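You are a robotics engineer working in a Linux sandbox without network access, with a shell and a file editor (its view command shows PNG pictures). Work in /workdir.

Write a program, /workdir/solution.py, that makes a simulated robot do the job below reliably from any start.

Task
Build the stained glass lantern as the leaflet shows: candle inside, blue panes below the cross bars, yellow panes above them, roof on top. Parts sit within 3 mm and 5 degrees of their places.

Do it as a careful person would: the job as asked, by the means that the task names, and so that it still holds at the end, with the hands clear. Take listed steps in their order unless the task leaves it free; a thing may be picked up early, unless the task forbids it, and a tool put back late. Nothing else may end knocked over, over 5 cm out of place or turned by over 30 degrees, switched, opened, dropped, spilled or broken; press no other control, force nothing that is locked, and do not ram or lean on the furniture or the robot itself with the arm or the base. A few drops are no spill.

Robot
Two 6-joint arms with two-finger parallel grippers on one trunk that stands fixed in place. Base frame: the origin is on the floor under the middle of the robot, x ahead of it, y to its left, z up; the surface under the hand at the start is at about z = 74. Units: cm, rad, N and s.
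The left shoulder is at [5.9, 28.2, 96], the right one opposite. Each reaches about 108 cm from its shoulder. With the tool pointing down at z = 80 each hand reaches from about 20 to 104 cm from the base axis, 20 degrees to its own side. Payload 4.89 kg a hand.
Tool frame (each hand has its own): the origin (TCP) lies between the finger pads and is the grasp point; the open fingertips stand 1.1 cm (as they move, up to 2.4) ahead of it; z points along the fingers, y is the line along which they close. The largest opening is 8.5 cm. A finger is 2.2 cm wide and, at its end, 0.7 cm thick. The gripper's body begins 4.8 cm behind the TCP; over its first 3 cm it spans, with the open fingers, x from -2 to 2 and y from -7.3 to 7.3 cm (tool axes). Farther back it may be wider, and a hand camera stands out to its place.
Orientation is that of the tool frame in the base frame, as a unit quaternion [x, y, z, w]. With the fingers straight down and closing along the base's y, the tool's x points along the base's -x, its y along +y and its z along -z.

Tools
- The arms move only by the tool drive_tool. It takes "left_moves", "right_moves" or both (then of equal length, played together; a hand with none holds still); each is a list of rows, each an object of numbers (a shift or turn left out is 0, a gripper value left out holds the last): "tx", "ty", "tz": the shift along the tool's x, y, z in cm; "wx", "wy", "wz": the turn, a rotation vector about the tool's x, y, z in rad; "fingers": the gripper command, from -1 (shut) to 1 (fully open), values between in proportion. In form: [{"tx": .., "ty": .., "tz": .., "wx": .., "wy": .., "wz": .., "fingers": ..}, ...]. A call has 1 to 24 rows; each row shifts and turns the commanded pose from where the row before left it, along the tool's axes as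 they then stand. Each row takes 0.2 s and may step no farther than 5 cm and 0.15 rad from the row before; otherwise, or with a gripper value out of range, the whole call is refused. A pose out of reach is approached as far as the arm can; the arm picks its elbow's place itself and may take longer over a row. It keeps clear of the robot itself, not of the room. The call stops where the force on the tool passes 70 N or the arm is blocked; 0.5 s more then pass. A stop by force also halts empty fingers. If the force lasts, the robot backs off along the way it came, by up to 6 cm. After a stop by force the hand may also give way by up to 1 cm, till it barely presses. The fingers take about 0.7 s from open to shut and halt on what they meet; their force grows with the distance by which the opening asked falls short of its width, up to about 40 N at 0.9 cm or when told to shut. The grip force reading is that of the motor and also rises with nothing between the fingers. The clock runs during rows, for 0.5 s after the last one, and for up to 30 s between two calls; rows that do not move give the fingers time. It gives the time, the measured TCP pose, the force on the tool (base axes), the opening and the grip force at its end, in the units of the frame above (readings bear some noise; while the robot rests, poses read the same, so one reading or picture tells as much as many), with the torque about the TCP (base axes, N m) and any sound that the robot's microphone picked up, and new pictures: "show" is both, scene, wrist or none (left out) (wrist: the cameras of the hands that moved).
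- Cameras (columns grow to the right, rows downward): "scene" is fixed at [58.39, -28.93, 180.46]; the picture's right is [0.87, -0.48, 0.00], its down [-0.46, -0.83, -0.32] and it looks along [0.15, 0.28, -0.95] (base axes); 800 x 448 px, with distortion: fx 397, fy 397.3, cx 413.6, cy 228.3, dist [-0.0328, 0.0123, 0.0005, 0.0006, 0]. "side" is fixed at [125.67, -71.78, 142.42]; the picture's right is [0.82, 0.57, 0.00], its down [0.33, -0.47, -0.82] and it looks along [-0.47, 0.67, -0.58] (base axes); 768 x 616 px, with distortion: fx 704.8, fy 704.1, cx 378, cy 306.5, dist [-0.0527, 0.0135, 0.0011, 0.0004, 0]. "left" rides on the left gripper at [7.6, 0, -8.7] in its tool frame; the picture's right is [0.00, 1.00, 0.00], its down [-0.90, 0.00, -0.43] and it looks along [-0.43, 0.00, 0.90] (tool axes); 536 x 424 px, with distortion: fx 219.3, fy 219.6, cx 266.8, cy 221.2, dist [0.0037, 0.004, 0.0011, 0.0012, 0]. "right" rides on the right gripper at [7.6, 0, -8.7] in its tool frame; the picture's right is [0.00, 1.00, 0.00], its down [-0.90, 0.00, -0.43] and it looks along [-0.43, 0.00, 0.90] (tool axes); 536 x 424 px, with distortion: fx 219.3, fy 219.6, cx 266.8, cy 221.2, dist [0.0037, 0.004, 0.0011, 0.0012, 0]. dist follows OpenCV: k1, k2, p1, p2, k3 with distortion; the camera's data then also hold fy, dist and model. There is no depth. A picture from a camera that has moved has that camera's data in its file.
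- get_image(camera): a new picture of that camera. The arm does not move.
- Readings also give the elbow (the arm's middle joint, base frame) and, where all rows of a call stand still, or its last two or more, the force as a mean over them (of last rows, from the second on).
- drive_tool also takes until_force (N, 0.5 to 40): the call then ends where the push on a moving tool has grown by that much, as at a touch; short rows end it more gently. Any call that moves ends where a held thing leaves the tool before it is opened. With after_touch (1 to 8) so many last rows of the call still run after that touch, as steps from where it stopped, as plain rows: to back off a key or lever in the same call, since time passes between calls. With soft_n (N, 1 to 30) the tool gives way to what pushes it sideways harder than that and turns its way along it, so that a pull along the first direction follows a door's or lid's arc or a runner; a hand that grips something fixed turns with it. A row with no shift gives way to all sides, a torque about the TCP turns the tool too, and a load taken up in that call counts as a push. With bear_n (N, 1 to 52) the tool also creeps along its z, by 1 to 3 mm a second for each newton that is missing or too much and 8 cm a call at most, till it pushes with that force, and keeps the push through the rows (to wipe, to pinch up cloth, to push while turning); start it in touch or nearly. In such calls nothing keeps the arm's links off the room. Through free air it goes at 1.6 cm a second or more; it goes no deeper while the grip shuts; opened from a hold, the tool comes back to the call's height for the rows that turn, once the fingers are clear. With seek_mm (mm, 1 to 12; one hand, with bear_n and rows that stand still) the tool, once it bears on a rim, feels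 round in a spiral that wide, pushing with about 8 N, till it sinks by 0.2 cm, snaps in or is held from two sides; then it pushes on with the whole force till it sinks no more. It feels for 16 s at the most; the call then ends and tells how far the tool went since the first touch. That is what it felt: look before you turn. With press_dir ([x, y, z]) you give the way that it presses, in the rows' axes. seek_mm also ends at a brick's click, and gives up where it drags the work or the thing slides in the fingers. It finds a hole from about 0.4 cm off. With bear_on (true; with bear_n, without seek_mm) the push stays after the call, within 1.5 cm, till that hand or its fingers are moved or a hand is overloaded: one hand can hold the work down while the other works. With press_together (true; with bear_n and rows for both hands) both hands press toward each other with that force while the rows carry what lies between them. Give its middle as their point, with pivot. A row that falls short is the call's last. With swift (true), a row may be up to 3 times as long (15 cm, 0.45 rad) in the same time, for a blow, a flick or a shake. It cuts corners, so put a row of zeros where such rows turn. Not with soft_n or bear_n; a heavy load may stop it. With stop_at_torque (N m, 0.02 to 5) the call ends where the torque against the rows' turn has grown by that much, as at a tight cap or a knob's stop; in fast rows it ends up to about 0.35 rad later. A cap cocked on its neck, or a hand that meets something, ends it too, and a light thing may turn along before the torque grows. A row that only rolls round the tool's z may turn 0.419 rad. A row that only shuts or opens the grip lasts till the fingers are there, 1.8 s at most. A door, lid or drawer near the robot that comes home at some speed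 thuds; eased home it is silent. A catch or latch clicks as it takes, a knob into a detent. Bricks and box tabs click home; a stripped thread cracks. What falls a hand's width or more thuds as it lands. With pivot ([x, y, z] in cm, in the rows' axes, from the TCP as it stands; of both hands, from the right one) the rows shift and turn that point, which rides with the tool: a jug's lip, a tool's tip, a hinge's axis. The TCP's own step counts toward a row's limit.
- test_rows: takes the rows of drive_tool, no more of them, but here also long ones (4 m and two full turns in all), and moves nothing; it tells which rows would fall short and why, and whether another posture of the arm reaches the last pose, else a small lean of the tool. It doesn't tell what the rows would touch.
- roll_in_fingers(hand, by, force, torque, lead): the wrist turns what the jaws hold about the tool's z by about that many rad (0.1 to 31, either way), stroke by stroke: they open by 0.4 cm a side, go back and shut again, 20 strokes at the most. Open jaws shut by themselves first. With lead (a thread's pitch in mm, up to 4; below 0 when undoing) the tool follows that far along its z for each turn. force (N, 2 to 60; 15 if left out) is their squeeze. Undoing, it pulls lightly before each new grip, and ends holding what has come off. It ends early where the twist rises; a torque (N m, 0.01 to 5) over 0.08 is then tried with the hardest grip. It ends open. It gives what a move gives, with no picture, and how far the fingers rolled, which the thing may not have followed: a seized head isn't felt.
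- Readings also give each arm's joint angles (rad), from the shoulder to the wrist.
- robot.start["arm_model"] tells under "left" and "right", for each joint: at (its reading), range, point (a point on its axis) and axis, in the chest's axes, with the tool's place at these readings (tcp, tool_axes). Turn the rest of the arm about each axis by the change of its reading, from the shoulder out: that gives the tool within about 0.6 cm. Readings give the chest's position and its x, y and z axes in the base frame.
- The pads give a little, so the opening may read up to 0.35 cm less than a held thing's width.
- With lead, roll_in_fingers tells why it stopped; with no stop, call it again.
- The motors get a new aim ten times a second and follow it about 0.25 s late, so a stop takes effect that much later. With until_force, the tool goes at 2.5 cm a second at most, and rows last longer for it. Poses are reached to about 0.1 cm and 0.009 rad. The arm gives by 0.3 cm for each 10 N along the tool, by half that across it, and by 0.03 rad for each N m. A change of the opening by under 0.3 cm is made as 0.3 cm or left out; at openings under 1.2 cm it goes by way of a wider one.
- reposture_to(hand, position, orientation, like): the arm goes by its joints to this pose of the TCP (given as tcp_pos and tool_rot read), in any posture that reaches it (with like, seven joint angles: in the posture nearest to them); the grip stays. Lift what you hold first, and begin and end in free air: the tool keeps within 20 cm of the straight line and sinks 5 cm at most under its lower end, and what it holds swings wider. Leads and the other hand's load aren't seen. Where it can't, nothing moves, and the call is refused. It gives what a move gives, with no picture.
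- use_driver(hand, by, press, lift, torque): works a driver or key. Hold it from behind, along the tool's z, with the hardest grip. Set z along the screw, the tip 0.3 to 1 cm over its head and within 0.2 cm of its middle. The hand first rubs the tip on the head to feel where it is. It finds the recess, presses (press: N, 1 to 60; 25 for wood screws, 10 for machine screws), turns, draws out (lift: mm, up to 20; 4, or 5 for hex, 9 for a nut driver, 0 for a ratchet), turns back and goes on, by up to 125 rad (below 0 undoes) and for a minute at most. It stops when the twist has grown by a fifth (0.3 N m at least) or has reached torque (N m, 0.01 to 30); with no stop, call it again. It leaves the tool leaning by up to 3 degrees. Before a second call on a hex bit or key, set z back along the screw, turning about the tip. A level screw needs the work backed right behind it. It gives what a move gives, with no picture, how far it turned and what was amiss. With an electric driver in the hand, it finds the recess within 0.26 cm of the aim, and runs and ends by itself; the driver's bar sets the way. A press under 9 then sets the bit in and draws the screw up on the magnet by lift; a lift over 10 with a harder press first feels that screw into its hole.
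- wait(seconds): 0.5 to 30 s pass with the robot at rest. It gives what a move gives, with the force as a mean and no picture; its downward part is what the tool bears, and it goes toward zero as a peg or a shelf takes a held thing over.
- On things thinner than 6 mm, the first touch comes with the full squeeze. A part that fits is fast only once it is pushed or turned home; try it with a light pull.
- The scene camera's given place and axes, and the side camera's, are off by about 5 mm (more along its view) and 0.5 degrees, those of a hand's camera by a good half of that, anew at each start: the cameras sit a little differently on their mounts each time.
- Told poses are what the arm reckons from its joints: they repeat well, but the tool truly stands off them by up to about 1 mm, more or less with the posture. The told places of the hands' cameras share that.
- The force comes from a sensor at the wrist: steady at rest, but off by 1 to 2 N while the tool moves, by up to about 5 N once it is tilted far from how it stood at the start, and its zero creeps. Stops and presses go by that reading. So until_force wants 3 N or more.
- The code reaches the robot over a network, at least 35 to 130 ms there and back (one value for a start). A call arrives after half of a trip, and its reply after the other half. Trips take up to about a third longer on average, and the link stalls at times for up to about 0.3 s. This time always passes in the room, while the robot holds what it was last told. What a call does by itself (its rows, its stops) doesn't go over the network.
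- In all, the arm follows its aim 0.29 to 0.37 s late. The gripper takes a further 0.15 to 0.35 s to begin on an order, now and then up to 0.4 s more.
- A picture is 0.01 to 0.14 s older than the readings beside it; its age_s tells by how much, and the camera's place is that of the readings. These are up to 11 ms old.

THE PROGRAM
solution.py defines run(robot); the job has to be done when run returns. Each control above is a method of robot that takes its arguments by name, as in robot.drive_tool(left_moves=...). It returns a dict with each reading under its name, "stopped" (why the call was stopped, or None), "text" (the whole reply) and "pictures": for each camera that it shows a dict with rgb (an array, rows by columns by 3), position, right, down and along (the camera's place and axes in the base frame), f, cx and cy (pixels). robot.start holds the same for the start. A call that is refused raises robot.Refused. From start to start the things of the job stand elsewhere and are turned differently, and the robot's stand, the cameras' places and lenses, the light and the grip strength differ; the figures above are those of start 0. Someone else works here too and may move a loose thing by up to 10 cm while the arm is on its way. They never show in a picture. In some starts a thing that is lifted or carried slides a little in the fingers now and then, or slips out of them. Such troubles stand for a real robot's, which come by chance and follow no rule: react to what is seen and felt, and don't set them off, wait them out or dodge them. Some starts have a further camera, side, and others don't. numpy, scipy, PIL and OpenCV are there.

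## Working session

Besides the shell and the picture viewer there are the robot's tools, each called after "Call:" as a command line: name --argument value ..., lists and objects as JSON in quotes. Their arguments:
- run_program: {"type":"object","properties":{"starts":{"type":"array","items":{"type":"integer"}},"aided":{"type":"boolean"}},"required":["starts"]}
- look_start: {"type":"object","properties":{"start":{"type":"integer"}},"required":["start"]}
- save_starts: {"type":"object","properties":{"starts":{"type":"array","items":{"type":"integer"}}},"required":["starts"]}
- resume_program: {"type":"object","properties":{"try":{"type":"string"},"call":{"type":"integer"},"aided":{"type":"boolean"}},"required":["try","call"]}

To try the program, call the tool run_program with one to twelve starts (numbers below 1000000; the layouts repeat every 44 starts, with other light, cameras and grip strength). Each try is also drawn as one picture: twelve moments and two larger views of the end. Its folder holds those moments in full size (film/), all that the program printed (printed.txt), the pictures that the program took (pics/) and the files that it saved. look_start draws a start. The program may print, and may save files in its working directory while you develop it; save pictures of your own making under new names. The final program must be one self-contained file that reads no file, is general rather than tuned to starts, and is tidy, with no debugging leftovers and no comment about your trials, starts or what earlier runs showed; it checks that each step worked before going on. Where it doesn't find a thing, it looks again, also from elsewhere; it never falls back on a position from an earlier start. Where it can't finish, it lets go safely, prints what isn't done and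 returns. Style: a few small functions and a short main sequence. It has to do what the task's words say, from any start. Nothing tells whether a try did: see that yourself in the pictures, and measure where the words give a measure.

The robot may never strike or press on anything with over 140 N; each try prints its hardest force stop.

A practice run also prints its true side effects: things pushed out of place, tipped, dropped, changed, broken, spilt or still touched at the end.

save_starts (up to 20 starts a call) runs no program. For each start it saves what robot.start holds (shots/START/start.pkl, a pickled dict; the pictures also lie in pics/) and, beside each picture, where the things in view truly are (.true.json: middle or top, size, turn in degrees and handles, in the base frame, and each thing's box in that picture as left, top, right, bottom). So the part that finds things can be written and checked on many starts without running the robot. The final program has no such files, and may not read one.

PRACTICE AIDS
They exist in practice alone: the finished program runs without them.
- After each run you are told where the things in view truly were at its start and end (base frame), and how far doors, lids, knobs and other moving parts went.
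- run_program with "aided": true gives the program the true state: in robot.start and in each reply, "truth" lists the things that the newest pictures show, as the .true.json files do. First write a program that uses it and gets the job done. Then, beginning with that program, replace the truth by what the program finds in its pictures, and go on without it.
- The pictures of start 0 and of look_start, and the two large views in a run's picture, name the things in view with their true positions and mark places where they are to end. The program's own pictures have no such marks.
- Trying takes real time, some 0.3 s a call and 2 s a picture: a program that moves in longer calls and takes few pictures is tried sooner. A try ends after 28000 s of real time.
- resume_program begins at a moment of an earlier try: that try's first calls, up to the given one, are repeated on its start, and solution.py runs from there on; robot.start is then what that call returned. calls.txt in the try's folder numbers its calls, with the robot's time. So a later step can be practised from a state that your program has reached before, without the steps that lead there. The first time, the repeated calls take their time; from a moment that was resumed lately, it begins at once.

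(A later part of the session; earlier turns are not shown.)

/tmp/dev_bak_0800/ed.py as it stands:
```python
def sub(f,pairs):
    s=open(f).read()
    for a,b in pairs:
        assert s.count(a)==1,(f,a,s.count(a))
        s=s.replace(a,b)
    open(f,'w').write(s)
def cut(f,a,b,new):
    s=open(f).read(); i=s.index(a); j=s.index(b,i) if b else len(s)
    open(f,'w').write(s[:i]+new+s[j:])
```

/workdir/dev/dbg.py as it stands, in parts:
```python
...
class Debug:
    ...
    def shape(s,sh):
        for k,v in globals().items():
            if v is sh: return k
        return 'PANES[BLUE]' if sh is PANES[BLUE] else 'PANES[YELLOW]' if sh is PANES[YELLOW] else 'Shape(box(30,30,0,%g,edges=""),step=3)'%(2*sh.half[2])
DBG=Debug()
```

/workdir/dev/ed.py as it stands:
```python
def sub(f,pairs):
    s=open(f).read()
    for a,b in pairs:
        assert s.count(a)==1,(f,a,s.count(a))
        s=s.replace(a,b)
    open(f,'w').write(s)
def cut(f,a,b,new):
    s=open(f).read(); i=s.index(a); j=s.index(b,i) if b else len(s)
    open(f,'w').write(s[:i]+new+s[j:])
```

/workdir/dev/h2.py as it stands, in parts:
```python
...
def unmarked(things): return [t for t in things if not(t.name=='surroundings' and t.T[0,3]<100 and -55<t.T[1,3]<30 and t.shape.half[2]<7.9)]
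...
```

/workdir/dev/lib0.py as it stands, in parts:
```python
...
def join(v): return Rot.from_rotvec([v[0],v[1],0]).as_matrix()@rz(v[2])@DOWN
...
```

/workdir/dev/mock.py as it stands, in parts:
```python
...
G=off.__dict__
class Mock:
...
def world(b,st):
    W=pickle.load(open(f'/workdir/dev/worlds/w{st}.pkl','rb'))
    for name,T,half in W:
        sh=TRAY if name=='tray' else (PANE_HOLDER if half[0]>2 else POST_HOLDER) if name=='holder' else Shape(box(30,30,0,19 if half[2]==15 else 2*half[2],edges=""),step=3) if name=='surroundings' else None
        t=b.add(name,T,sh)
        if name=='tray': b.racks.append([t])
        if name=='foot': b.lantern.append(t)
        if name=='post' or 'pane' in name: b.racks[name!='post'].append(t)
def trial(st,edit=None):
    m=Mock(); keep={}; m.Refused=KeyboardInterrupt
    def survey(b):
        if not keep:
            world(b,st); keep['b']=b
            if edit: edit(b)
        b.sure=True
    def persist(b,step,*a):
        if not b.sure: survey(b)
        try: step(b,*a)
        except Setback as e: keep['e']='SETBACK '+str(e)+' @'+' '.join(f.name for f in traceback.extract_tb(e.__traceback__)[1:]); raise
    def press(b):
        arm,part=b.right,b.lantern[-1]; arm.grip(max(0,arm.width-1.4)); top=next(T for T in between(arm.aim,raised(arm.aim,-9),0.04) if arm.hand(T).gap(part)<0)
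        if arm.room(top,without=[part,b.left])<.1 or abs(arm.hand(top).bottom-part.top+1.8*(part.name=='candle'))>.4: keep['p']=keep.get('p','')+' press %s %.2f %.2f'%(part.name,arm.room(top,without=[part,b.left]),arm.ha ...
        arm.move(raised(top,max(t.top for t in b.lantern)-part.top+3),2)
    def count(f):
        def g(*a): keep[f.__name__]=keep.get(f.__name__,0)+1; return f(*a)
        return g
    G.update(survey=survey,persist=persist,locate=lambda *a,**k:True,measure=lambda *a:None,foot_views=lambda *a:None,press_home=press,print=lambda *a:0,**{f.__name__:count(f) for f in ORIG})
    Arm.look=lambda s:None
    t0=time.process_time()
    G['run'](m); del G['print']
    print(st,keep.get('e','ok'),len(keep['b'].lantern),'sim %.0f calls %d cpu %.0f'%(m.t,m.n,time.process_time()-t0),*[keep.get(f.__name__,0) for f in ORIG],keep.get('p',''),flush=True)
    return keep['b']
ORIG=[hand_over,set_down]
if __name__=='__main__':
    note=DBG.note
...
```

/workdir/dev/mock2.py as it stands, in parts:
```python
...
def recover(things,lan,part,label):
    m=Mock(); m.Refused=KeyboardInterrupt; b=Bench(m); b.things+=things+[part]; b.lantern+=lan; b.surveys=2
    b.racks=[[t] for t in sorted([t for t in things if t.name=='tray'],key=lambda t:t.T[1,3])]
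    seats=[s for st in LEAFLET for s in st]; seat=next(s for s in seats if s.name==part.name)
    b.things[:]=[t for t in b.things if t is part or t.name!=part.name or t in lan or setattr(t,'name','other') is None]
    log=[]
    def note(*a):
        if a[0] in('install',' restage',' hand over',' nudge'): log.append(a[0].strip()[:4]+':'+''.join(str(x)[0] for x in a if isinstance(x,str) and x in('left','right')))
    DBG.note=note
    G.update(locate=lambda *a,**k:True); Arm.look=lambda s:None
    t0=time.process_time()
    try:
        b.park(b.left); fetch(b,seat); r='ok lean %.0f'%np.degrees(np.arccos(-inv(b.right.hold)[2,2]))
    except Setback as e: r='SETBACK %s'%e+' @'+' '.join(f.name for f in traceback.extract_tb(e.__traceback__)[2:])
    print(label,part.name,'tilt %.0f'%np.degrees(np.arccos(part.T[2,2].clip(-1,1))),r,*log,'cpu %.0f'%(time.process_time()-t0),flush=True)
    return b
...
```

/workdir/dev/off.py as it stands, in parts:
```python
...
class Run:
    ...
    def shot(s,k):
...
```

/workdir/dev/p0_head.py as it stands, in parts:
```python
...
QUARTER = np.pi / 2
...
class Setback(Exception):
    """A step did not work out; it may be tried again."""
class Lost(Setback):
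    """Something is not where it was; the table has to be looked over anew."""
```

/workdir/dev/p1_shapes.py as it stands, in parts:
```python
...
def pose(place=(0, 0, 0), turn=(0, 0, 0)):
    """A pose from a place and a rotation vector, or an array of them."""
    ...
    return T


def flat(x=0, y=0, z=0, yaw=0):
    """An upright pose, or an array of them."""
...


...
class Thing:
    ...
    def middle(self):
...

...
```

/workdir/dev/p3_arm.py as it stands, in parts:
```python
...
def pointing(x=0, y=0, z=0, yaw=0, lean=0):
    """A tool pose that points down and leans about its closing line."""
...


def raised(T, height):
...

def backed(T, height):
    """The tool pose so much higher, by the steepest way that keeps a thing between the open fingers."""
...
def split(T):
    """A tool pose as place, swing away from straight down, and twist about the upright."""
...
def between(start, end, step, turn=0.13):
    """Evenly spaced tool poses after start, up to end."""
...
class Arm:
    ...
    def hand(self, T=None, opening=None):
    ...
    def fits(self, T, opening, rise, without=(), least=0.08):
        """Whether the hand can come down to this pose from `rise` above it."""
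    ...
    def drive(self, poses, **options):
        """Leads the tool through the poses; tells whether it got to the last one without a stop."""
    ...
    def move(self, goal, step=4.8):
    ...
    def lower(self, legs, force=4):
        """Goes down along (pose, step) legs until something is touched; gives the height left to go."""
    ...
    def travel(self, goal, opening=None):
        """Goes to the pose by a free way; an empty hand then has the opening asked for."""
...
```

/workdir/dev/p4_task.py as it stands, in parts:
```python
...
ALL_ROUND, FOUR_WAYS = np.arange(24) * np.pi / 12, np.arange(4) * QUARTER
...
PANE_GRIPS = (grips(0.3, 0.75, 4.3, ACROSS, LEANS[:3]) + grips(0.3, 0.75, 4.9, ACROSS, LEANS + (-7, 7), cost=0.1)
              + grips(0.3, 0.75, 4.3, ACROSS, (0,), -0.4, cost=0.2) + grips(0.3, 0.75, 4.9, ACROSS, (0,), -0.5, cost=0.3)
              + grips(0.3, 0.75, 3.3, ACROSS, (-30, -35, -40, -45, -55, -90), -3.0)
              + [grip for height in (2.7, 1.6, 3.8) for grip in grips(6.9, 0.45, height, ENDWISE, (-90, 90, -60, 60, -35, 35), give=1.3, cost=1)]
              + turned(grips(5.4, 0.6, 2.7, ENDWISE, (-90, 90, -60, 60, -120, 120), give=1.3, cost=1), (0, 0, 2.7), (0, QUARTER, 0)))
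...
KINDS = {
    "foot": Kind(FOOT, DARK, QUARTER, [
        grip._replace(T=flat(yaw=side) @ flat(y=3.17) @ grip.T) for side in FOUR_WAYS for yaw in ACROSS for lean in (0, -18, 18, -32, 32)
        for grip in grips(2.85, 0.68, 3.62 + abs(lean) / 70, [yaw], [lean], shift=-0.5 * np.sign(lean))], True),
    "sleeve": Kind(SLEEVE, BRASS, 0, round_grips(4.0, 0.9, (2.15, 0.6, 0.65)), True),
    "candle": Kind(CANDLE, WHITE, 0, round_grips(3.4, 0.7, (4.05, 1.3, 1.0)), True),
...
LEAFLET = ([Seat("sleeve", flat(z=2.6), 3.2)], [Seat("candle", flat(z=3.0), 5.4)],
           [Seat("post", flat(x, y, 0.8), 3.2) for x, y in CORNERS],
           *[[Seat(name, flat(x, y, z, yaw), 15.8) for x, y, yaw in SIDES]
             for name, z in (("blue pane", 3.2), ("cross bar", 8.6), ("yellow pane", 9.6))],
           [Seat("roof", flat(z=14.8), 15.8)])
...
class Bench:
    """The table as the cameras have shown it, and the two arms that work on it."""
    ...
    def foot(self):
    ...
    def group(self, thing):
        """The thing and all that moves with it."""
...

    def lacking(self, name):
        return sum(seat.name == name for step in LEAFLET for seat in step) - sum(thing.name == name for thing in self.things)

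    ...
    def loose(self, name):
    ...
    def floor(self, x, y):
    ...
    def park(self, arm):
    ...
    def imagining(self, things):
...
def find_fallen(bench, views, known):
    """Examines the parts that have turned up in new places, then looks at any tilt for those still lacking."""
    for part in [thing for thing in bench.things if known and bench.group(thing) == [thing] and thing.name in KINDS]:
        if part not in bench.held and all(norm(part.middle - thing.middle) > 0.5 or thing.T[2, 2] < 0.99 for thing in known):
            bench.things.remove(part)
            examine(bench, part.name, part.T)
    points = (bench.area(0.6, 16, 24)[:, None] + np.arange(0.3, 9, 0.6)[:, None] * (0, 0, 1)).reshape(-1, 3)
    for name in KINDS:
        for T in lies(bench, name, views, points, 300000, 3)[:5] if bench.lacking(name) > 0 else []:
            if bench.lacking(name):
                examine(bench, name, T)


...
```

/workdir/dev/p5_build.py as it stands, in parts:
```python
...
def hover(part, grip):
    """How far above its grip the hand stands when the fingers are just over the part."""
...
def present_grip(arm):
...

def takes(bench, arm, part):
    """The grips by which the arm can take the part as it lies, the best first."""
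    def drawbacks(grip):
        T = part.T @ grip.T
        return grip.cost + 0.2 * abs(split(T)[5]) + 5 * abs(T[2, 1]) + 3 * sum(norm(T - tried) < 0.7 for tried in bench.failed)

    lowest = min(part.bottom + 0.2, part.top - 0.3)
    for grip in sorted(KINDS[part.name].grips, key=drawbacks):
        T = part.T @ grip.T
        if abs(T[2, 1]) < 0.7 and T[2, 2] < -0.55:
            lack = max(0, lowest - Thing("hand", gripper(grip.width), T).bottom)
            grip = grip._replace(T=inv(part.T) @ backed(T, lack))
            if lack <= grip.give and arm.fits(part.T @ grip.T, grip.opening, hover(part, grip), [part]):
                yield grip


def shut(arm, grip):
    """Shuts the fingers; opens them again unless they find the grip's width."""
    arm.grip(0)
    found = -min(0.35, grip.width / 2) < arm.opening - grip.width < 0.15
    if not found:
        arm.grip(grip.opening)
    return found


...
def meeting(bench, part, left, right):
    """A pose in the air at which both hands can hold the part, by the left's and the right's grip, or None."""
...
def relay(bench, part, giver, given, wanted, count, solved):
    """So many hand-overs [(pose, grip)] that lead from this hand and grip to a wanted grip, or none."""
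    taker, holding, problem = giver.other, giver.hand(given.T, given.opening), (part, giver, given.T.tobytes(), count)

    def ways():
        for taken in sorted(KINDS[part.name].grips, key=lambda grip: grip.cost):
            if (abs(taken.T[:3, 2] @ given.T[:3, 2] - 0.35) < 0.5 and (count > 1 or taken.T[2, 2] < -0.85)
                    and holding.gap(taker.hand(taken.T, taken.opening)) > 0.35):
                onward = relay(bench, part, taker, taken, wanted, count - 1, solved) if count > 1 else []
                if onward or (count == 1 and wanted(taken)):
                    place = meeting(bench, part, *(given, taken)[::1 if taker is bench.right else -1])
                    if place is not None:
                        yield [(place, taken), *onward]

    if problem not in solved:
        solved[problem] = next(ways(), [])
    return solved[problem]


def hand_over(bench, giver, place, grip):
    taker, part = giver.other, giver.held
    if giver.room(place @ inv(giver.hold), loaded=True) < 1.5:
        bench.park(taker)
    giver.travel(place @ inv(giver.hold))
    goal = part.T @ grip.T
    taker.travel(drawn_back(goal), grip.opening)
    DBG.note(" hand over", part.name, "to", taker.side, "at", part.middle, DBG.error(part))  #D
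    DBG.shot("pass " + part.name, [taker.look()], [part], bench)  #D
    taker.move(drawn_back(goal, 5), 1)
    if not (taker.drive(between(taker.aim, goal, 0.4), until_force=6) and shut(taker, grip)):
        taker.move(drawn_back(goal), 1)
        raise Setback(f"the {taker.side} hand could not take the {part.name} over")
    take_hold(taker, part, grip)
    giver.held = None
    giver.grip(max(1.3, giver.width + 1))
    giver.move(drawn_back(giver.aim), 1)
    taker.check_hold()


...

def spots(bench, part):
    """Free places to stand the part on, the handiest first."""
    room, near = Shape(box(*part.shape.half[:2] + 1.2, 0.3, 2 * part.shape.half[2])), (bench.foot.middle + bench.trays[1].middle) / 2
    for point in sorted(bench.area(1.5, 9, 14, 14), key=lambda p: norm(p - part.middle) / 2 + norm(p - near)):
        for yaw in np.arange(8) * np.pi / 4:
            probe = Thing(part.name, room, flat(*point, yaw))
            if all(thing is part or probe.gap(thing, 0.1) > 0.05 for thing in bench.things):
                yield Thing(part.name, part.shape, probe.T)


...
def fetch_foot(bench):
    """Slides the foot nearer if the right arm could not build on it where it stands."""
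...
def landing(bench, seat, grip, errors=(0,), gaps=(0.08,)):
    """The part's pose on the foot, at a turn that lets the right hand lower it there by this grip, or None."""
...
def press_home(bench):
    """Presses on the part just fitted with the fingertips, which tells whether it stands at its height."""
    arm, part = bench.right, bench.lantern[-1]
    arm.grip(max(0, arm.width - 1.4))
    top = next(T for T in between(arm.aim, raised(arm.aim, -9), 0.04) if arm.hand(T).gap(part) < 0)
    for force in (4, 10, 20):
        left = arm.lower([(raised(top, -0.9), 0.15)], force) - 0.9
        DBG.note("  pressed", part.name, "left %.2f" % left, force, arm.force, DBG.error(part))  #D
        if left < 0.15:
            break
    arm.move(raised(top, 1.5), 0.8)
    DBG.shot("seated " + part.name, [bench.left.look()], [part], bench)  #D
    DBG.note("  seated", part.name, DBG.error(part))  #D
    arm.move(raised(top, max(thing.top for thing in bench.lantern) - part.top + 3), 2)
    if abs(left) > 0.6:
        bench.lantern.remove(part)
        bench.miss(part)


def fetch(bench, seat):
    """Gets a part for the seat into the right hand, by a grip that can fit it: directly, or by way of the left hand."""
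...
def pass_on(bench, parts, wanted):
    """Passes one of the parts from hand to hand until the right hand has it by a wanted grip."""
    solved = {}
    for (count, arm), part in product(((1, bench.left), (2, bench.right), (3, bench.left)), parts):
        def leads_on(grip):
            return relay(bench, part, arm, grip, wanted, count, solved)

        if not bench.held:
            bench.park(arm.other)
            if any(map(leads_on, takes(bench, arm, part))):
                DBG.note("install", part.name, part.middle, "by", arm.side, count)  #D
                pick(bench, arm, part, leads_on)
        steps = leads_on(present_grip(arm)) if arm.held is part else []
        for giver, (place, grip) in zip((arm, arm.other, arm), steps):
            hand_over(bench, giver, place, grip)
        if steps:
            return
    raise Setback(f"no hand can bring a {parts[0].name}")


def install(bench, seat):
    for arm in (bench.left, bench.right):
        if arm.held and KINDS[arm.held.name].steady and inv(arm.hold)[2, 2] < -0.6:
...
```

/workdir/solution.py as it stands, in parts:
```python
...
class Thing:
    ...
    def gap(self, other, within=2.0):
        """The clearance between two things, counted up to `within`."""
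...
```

```bash
cd /workdir/dev; cat > g4.py <<'E'
from mock import *
from h2 import unmarked
from g3 import C
run,k,name,T=[c for c in C if f'{c[0]}_{c[1]}'==sys.argv[1]][0]
tag,V,things,shown,lan=Run('013_start'+run).shot(k)
m=Mock(); b=Bench(m); part=Thing(name,KINDS[name].shape,T); b.things+=[t for t in unmarked(things) if t is not shown[0]]+[part]; b.lantern+=lan
b.racks=[[t] for t in sorted([t for t in things if t.name=='tray'],key=lambda t:t.T[1,3])]
d=lambda g:'w%.1f z%s y%s p%s'%(g.width,g.T[:3,2].round(1),g.T[:3,1].round(1),g.T[:3,3].round(1))
for given in PANE_GRIPS:
    if given.width<1 or given.T[:3,0]@[0,1,0]<-.01 and 0: continue
    out=[]
    for arm in(b.left,b.right):
        ok=[t for t in PANE_GRIPS if t.width<1 and arm.hand(given.T,given.opening).gap(arm.hand(t.T,t.opening))>.35]
        ok2=[t for t in ok if -.6<t.T[:3,2]@given.T[:3,2]<.85]
        if arm is b.left: ok2=[t for t in ok2 if t.T[2,2]<-.85]
        out.append((len(ok),len(ok2),sum(meeting(b,part,*(given,t)[::1 if arm is b.left else -1]) is not None for t in ok2[:6])))
    print(d(given),out)
E
python g4.py 1_46 | head -50
```

```text
w6.9 z[ 0.  1. -0.] y[-1.  0.  0.] p[-0.  -0.8  2.7] [(24, 24, 3), (24, 24, 3)]
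w6.9 z[-0. -1. -0.] y[-1.  0.  0.] p[0.  0.8 2.7] [(24, 24, 3), (24, 24, 3)]
w6.9 z[ 0.   0.9 -0.5] y[-1.  0.  0.] p[-0.  -0.7  3.1] [(0, 0, 0), (0, 0, 0)]
w6.9 z[-0.  -0.9 -0.5] y[-1.  0.  0.] p[0.  0.7 3.1] [(0, 0, 0), (0, 0, 0)]
w6.9 z[ 0.   0.6 -0.8] y[-1.  0.  0.] p[-0.  -0.4  3.3] [(0, 0, 0), (0, 0, 0)]
w6.9 z[-0.  -0.6 -0.8] y[-1.  0.  0.] p[0.  0.4 3.3] [(0, 0, 0), (0, 0, 0)]
w6.9 z[-0. -1. -0.] y[ 1. -0.  0.] p[0.  0.8 2.7] [(24, 24, 3), (24, 24, 3)]
w6.9 z[ 0.  1. -0.] y[ 1. -0.  0.] p[-0.  -0.8  2.7] [(24, 24, 3), (24, 24, 3)]
w6.9 z[-0.  -0.9 -0.5] y[ 1. -0.  0.] p[0.  0.7 3.1] [(0, 0, 0), (0, 0, 0)]
w6.9 z[ 0.   0.9 -0.5] y[ 1. -0.  0.] p[-0.  -0.7  3.1] [(0, 0, 0), (0, 0, 0)]
w6.9 z[-0.  -0.6 -0.8] y[ 1. -0.  0.] p[0.  0.4 3.3] [(0, 0, 0), (0, 0, 0)]
w6.9 z[ 0.   0.6 -0.8] y[ 1. -0.  0.] p[-0.  -0.4  3.3] [(0, 0, 0), (0, 0, 0)]
w6.9 z[ 0.  1. -0.] y[-1.  0.  0.] p[-0.  -0.8  1.6] [(24, 24, 3), (24, 24, 3)]
w6.9 z[-0. -1. -0.] y[-1.  0.  0.] p[0.  0.8 1.6] [(24, 24, 3), (24, 24, 3)]
w6.9 z[ 0.   0.9 -0.5] y[-1.  0.  0.] p[-0.  -0.7  2. ] [(0, 0, 0), (0, 0, 0)]
w6.9 z[-0.  -0.9 -0.5] y[-1.  0.  0.] p[0.  0.7 2. ] [(0, 0, 0), (0, 0, 0)]
w6.9 z[ 0.   0.6 -0.8] y[-1.  0.  0.] p[-0.  -0.4  2.2] [(0, 0, 0), (0, 0, 0)]
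w6.9 z[-0.  -0.6 -0.8] y[-1.  0.  0.] p[0.  0.4 2.2] [(0, 0, 0), (0, 0, 0)]
w6.9 z[-0. -1. -0.] y[ 1. -0.  0.] p[0.  0.8 1.6] [(24, 24, 3), (24, 24, 3)]
w6.9 z[ 0.  1. -0.] y[ 1. -0.  0.] p[-0.  -0.8  1.6] [(24, 24, 3), (24, 24, 3)]
w6.9 z[-0.  -0.9 -0.5] y[ 1. -0.  0.] p[0.  0.7 2. ] [(0, 0, 0), (0, 0, 0)]
w6.9 z[ 0.   0.9 -0.5] y[ 1. -0.  0.] p[-0.  -0.7  2. ] [(0, 0, 0), (0, 0, 0)]
w6.9 z[-0.  -0.6 -0.8] y[ 1. -0.  0.] p[0.  0.4 2.2] [(0, 0, 0), (0, 0, 0)]
w6.9 z[ 0.   0.6 -0.8] y[ 1. -0.  0.] p[-0.  -0.4  2.2] [(0, 0, 0), (0, 0, 0)]
w6.9 z[ 0.  1. -0.] y[-1.  0.  0.] p[-0.  -0.8  3.8] [(24, 24, 3), (24, 24, 3)]
w6.9 z[-0. -1. -0.] y[-1.  0.  0.] p[0.  0.8 3.8] [(24, 24, 3), (24, 24, 3)]
w6.9 z[ 0.   0.9 -0.5] y[-1.  0.  0.] p[-0.  -0.7  4.2] [(0, 0, 0), (0, 0, 0)]
w6.9 z[-0.  -0.9 -0.5] y[-1.  0.  0.] p[0.  0.7 4.2] [(0, 0, 0), (0, 0, 0)]
w6.9 z[ 0.   0.6 -0.8] y[-1.  0.  0.] p[-0.  -0.4  4.4] [(0, 0, 0), (0, 0, 0)]
w6.9 z[-0.  -0.6 -0.8] y[-1.  0.  0.] p[0.  0.4 4.4] [(0, 0, 0), (0, 0, 0)]
w6.9 z[-0. -1. -0.] y[ 1. -0.  0.] p[0.  0.8 3.8] [(24, 24, 3), (24, 24, 3)]
w6.9 z[ 0.  1. -0.] y[ 1. -0.  0.] p[-0.  -0.8  3.8] [(24, 24, 3), (24, 24, 3)]
w6.9 z[-0.  -0.9 -0.5] y[ 1. -0.  0.] p[0.  0.7 4.2] [(0, 0, 0), (0, 0, 0)]
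w6.9 z[ 0.   0.9 -0.5] y[ 1. -0.  0.] p[-0.  -0.7  4.2] [(0, 0, 0), (0, 0, 0)]
w6.9 z[-0.  -0.6 -0.8] y[ 1. -0.  0.] p[0.  0.4 4.4] [(0, 0, 0), (0, 0, 0)]
w6.9 z[ 0.   0.6 -0.8] y[ 1. -0.  0.] p[-0.  -0.4  4.4] [(0, 0, 0), (0, 0, 0)]
w5.4 z[-0.  1. -0.] y[-0.  0.  1.] p[ 0.  -1.1  2.7] [(12, 2, 1), (12, 12, 6)]
w5.4 z[-0. -1.  0.] y[-0.  0.  1.] p[0.  1.1 2.7] [(12, 2, 1), (12, 12, 0)]
w5.4 z[-0.5  0.9 -0. ] y[-0.  0.  1.] p[ 0.6 -1.   2.7] [(6, 1, 1), (6, 6, 6)]
w5.4 z[-0.5 -0.9 -0. ] y[-0.  0.  1.] p[0.6 1.  2.7] [(6, 1, 1), (6, 6, 5)]
w5.4 z[0.5 0.9 0. ] y[-0.  0.  1.] p[-0.6 -1.   2.7] [(6, 1, 1), (6, 6, 5)]
w5.4 z[ 0.5 -0.9  0. ] y[-0.  0.  1.] p[-0.6  1.   2.7] [(6, 1, 1), (6, 6, 6)]
w5.4 z[-0. -1.  0.] y[ 0. -0. -1.] p[0.  1.1 2.7] [(12, 2, 1), (12, 12, 0)]
w5.4 z[-0.  1. -0.] y[ 0. -0. -1.] p[ 0.  -1.1  2.7] [(12, 2, 1), (12, 12, 6)]
w5.4 z[-0.5 -0.9  0. ] y[ 0. -0. -1.] p[0.6 1.  2.7] [(6, 1, 1), (6, 6, 5)]
w5.4 z[-0.5  0.9 -0. ] y[ 0. -0. -1.] p[ 0.6 -1.   2.7] [(6, 1, 1), (6, 6, 6)]
w5.4 z[ 0.5 -0.9  0. ] y[ 0. -0. -1.] p[-0.6  1.   2.7] [(6, 1, 1), (6, 6, 6)]
w5.4 z[ 0.5  0.9 -0. ] y[ 0. -0. -1.] p[-0.6 -1.   2.7] [(6, 1, 1), (6, 6, 5)]
```

```bash
cd /workdir/dev; cat > /tmp/e.py <<'E'
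from ed import *
sub('p4_task.py',[("(-90, 90, -60, 60, -35, 35), give=1.3","(-90, 90, -120, 120, -145, 145), give=1.3"),
('''    def lacking(self, name):''','''    def is_alone(self, thing):
        return thing.name in KINDS and thing not in self.held and not any(thing in group for group in (self.lantern, *self.racks))

    def lacking(self, name):'''),
('''    for part in [thing for thing in bench.things if known and bench.group(thing) == [thing] and thing.name in KINDS]:
        if part not in bench.held and all(norm''','''    for part in list(filter(bench.is_alone, bench.things)):
        if known and all(norm''')])
cut('p5_build.py','def takes(bench','def shut(','''def takes(bench, arm, part):
    """The grips by which the arm can take the part as it lies, the best first."""
    def drawbacks(grip):
        T = part.T @ grip.T
        return grip.cost + 0.2 * abs(split(T)[5]) + 5 * abs(T[2, 1]) + 3 * sum(norm(T - tried) < 0.7 for tried in bench.failed)

    lowest, fallen = min(part.bottom + 0.2, part.top - 0.3), part.T[2, 2] < 0.999
    for grip in sorted(KINDS[part.name].grips, key=drawbacks):
        T = part.T @ grip.T
        if abs(T[2, 1]) < 0.7 and T[2, 2] < -0.55:
            lack = max(0, *[lowest - arm.hand(T, opening).bottom for opening in (grip.width, grip.opening)])
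            for lift, opening in list(product((lack, lack + 0.35), (grip.opening, grip.width + 0.6)))[:1 + 3 * fallen]:
                if lift <= grip.give:
                    varied = grip._replace(T=inv(part.T) @ backed(T, lift), opening=opening)
                    if arm.fits(part.T @ varied.T, opening, hover(part, varied), [part]):
                        yield varied
                        break


''')
sub('p5_build.py',[("if (abs(taken.T[:3, 2] @ given.T[:3, 2] - 0.35) < 0.5 and","if (abs(taken.T[:3, 2] @ given.T[:3, 2]) < 0.85 and"),
('''def spots(bench, part):''','''def touching(arm, T, part):
    """The tool pose at which the hand, going down from this one, first meets the part."""
    return next(T for T in between(T, raised(T, -9), 0.04) if arm.hand(T).gap(part) < 0)


def drag_out(bench, part):
    """Slides a part that no hand can take onto open ground, by pressing on it with the shut fingers."""
    def shifted(x, y, z=0.0):
        return Thing(part.name, part.shape, flat(x, y, z) @ part.T)

    def clearance(step):
        return min(map(shifted(*step, 0.25).gap, bench.things))

    bench.things.remove(part)
    least, arms = min(0, clearance((0, 0))) - 0.1, (bench.right, bench.left)
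    for arm in arms:
        bench.park(arm)
    for length, heading in product((2, 4, 6, 8, 11, 14), ALL_ROUND):
        way = np.arange(length + 2.0)[:, None] * (np.cos(heading), np.sin(heading))
        if all(clearance(step) > least for step in way) and any(next(takes(bench, arm, shifted(*way[-2])), None) for arm in arms):
            for arm, yaw in product(arms, sorted(np.arange(-5, 6) * 0.3, key=abs)):
                arm.grip(0) if arm.opening > 1 else None
                top = touching(arm, pointing(*part.middle[:2], part.top + 3, yaw), part)
                if all(arm.fits(flat(*step) @ top, 0, 3) for step in way):
                    DBG.note(" nudge", part.name, part.middle, arm.side, way[-1])  #D
                    with bench.imagining([part]):
                        arm.travel(raised(top, 2))
                    arm.lower([(raised(top, -0.6), 0.15)])
                    arm.drive([flat(*step, -0.15) @ arm.aim for step in way], until_force=15)
                    return arm.move(raised(arm.aim, 3), 1)


def spots(bench, part):'''),
("    top = next(T for T in between(arm.aim, raised(arm.aim, -9), 0.04) if arm.hand(T).gap(part) < 0)\n","    top = touching(arm, arm.aim, part)\n"),
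('''    for (count, arm), part in product(((1, bench.left), (2, bench.right), (3, bench.left)), parts):
''','''    for (count, arm), part, _ in product(((1, bench.left), (2, bench.right), (3, bench.left)), parts, range(2)):
'''),
('''        if steps:
            return
    raise Setback(f"no hand can bring a {parts[0].name}")''','''        if steps:
            return
        if bench.is_alone(part) and not KINDS[part.name].steady:
            part.T = part.T @ pose(2 * part.shape.middle, (np.pi, 0, 0))  # posts and panes are alike at both ends
    for part in filter(bench.is_alone, parts[:1]):
        drag_out(bench, part)
    raise Lost(f"no hand can bring a {parts[0].name}")'''),
("problem = giver.other, giver.hand(given.T, given.opening), (part, giver, given.T.tobytes(), count)","problem = giver.other, giver.hand(given.T, given.opening), (giver, given.T.tobytes(), count)"),
])
E
PYTHONPATH=. python /tmp/e.py; sed -i 's/np.degrees(np.arccos(-inv(b.right.hold)\[2,2\]))/np.degrees(np.arccos(min(1,-inv(b.right.hold)[2,2])))/; s/^    log=\[\]$/    log=[]; tilt=np.degrees(np.arccos(part.T[2,2].clip(-1,1)))/; s/.tilt %.0f.%np.degrees(np.arccos(part.T\[2,2\].clip(-1,1))),r/"tilt %.0f"%tilt,r/' mock2.py
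(timeout 550 python mock2.py 1 > /tmp/o1 2>&1 & timeout 550 python mock2.py 8 > /tmp/o2 2>&1; wait); cat /tmp/o1 /tmp/o2
```

```text
1_38 blue pane tilt 78 ok lean 0 inst:l hand:r cpu 1
1_40 blue pane tilt 27 ok lean 0 inst:l hand:r cpu 1
1_42 cross bar tilt 91 SETBACK no hand can bring a cross bar @pass_on cpu 4
1_44 cross bar tilt 2 ok lean 0 inst: cpu 1
1_46 yellow pane tilt 58 ok lean 0 inst:l hand:r cpu 1
1_48 yellow pane tilt 1 SETBACK no hand can bring a yellow pane @pass_on nudg:l cpu 1
1_50 roof tilt 0 ok lean 0 inst: cpu 0
5_14 sleeve tilt 0 ok lean 0 inst: cpu 0
5_16 candle tilt 57 ok lean 24 inst: cpu 0
5_18 post tilt 95 ok lean 0 inst:r hand:l hand:r cpu 2
5_20 post tilt 90 ok lean 0 inst:l hand:r cpu 2
5_22 post tilt 84 ok lean 0 inst:l hand:r cpu 1
5_25 roof tilt 0 ok lean 0 inst: cpu 0
8_20 sleeve tilt 7 ok lean 0 inst: cpu 0
8_22 candle tilt 89 SETBACK no hand can bring a candle @pass_on nudg:r cpu 1
8_24 post tilt 75 ok lean 0 inst:r hand:l hand:r cpu 3
8_26 post tilt 90 ok lean 0 inst:l hand:r cpu 1
8_28 post tilt 72 ok lean 0 inst:r hand:l hand:r cpu 2
8_30 blue pane tilt 58 ok lean 30 inst:r hand:l hand:r cpu 3
8_32 cross bar tilt 3 ok lean 0 inst: cpu 1
8_34 roof tilt 2 ok lean 0 inst: cpu 0
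23_20 sleeve tilt 2 ok lean 0 inst: cpu 0
23_22 candle tilt 1 ok lean 0 inst: cpu 0
23_24 post tilt 84 ok lean 0 inst:r hand:l hand:r cpu 3
23_26 post tilt 90 ok lean 0 inst:l hand:r cpu 1
23_28 post tilt 84 ok lean 0 inst:r hand:l hand:r cpu 2
23_30 cross bar tilt 4 ok lean 0 inst: cpu 0
23_32 roof tilt 2 ok lean 0 inst: cpu 0
```

```bash
cd /workdir/dev; python - <<'E'
from ed import *
sub('p5_build.py',[("    for part in filter(bench.is_alone, parts[:1]):","    for part in list(filter(bench.is_alone, parts))[:1]:")])
E
cat > mock3.py <<'E'
"""random falls on the stored worlds, then the mock plans the recovery"""
from mock import *
def fall(b,name,rnd):
    sh=KINDS[name].shape
    src=[t for t in b.things if t.name==name and t not in b.lantern]; src=src[rnd.integers(len(src))]
    for g in b.racks:
        if src in g: g.remove(src)
    b.things.remove(src)
    rolls={'sleeve':(QUARTER,QUARTER,QUARTER,np.pi),'roof':(0,2.15),'cross bar':(0,QUARTER)}.get(name,(QUARTER,))
    for _ in range(3000):
        p=src.middle+(b.foot.middle-src.middle)*rnd.uniform(0,1)+rnd.normal(0,4.5,3)
        T=flat(*p[:2],0,rnd.uniform(0,6.3))@pose(turn=(rolls[rnd.integers(len(rolls))],0,0))@flat(yaw=rnd.uniform(0,6.3)*(KINDS[name].turn==0))@pose(-sh.middle)
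        t=Thing(name,sh,T); t.T=raised(T,b.floor(*p[:2])-t.bottom)
        if all(t.gap(o)>-.02 for o in b.things): b.things.append(t); return t
def one(st,name,seed):
    m=Mock(); m.Refused=KeyboardInterrupt; b=Bench(m); world(b,st); b.sure=True; rnd=np.random.default_rng(seed); log=[]
    def note(*a):
        if a[0] in('install',' restage',' hand over',' nudge'): log.append(a[0].strip()[:4]+':'+''.join(str(x)[0] for x in a if isinstance(x,str) and x in('left','right')))
        if a[0]==' nudge': b.moved=a[-1]
    DBG.note=lambda *a:0; G.update(locate=lambda *a,**k:True,foot_views=lambda *a:None); Arm.look=lambda s:None
    fetch_foot(b); seats=[s for x in LEAFLET for s in x]; i=next(i for i,s in enumerate(seats) if s.name==name)
    for s in seats[:i]:
        t=b.loose(s.name)[0]; t.T=b.foot.T@s.T
        for g in b.racks:
            if t in g: g.remove(t)
        b.lantern.append(t)
    part=fall(b,name,rnd); at=part.middle-b.foot.middle; tilt=np.degrees(np.arccos(part.T[2,2].clip(-1,1)))
    for t in b.loose(name):
        if t is not part: t.name='other'
    DBG.note=note; t0=time.process_time(); r=''
    for _ in range(3):
        try:
            b.park(b.left); fetch(b,seats[i]); r='ok'; assert landing(b,seats[i],present_grip(b.right),gaps=(.08,-.15)) is not None,'landing'; break
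        except (Setback,AssertionError) as e:
            r='SETBACK %s'%e+' @'+' '.join(f.name for f in traceback.extract_tb(e.__traceback__)[2:])
            if part not in b.things and hasattr(b,'moved'): part.T=flat(*b.moved)@part.T; b.things.append(part); del b.moved
            else: break
    print(st,seed,name,at[:2].round(),'t%.0f'%tilt,r,*log,'cpu %.0f'%(time.process_time()-t0),flush=True); return b
if __name__=='__main__':
    for seed in eval(sys.argv[2]): one(seed%40,sys.argv[1].replace('_',' '),seed)
E
(timeout 570 python mock3.py sleeve "range(24)" > /tmp/o1 2>&1 & timeout 570 python mock3.py candle "range(10,34)" > /tmp/o2 2>&1; wait); cat /tmp/o1 /tmp/o2
```

```text
0 0 sleeve [-12.  -1.] t180 ok inst:l hand:r cpu 5
1 1 sleeve [-8. -6.] t90 ok inst:l hand:r cpu 4
2 2 sleeve [-10. -14.] t90 ok inst:l hand:r cpu 4
3 3 sleeve [-19. -10.] t90 ok inst:l hand:r cpu 4
4 4 sleeve [-9.  8.] t90 ok rest:r inst: cpu 1
5 5 sleeve [-8. -4.] t90 ok inst:l hand:r cpu 4
6 6 sleeve [-16.  -5.] t180 ok inst:l hand:r cpu 4
7 7 sleeve [ -7. -16.] t90 ok inst:l hand:r cpu 4
8 8 sleeve [ 1. -9.] t90 SETBACK no hand can bring a sleeve @pass_on nudg:r nudg:r nudg:r cpu 11
9 9 sleeve [-9. -0.] t90 ok rest:r inst: cpu 2
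10 10 sleeve [-7. -9.] t90 ok rest:r inst: cpu 3
11 11 sleeve [-9. -5.] t180 ok inst:l hand:r cpu 4
12 12 sleeve [-9. -7.] t180 ok inst:l hand:r cpu 5
13 13 sleeve [-16.   3.] t180 ok inst:l hand:r cpu 5
14 14 sleeve [-12.  -8.] t90 ok rest:r inst: cpu 1
15 15 sleeve [ -1. -15.] t90 ok rest:r inst: cpu 2
16 16 sleeve [-13.   0.] t180 ok inst:l hand:r cpu 5
17 17 sleeve [-9. -6.] t90 ok rest:r inst: cpu 2
18 18 sleeve [-11.  -5.] t90 ok rest:r inst: cpu 1
19 19 sleeve [ -9. -14.] t90 ok rest:r inst: cpu 2
20 20 sleeve [ -8. -12.] t90 ok rest:r inst: cpu 1
21 21 sleeve [ 5. -7.] t90 SETBACK no hand can bring a sleeve @pass_on nudg:r nudg:r nudg:r cpu 7
22 22 sleeve [-12.  -5.] t90 ok rest:r inst: cpu 1
23 23 sleeve [ -3. -14.] t90 SETBACK no hand can bring a sleeve @pass_on nudg:r nudg:r nudg:r cpu 13
10 10 candle [ -3. -21.] t90 SETBACK no hand can bring a candle @pass_on nudg:r nudg:r nudg:r cpu 19
11 11 candle [-11. -16.] t90 ok rest:r inst: cpu 1
12 12 candle [ 11. -30.] t90 SETBACK no hand can bring a candle @pass_on cpu 11
13 13 candle [-16.   1.] t90 ok rest:r inst: cpu 1
14 14 candle [-8. -7.] t90 ok inst:l hand:r cpu 5
15 15 candle [ 13. -26.] t90 SETBACK no hand can bring a candle @pass_on cpu 5
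16 16 candle [ -3. -26.] t90 SETBACK no hand can bring a candle @pass_on nudg:r nudg:r nudg:r cpu 21
17 17 candle [  1. -30.] t90 SETBACK no hand can bring a candle @pass_on cpu 3
18 18 candle [ 9. -2.] t90 SETBACK no hand can bring a candle @pass_on nudg:r nudg:r nudg:r cpu 26
19 19 candle [-9. -2.] t90 ok inst:l hand:r cpu 4
20 20 candle [-12. -21.] t90 ok rest:r inst: cpu 1
21 21 candle [-7.  7.] t90 ok inst:l hand:r cpu 4
22 22 candle [-10.  -1.] t90 ok rest:r inst: cpu 1
23 23 candle [ -2. -14.] t90 ok inst:l hand:r cpu 5
24 24 candle [ -9. -12.] t90 ok rest:r inst: cpu 1
25 25 candle [-13. -19.] t90 ok nudg:r nudg:r inst:l hand:r cpu 22
26 26 candle [-18.  -6.] t90 ok rest:r inst: cpu 0
27 27 candle [ -7. -16.] t90 ok inst:l hand:r cpu 4
28 28 candle [ 8. -8.] t90 SETBACK no hand can bring a candle @pass_on nudg:r nudg:r nudg:r cpu 22
29 29 candle [ -7. -19.] t90 ok nudg:r nudg:r inst:l hand:r cpu 25
30 30 candle [ -6. -20.] t90 SETBACK no hand can bring a candle @pass_on nudg:r nudg:r nudg:r cpu 28
31 31 candle [ -3. -16.] t90 ok rest:r inst: cpu 2
32 32 candle [-9. -4.] t90 ok inst:l hand:r cpu 5
33 33 candle [-10. -19.] t90 ok rest:r inst: cpu 1
```

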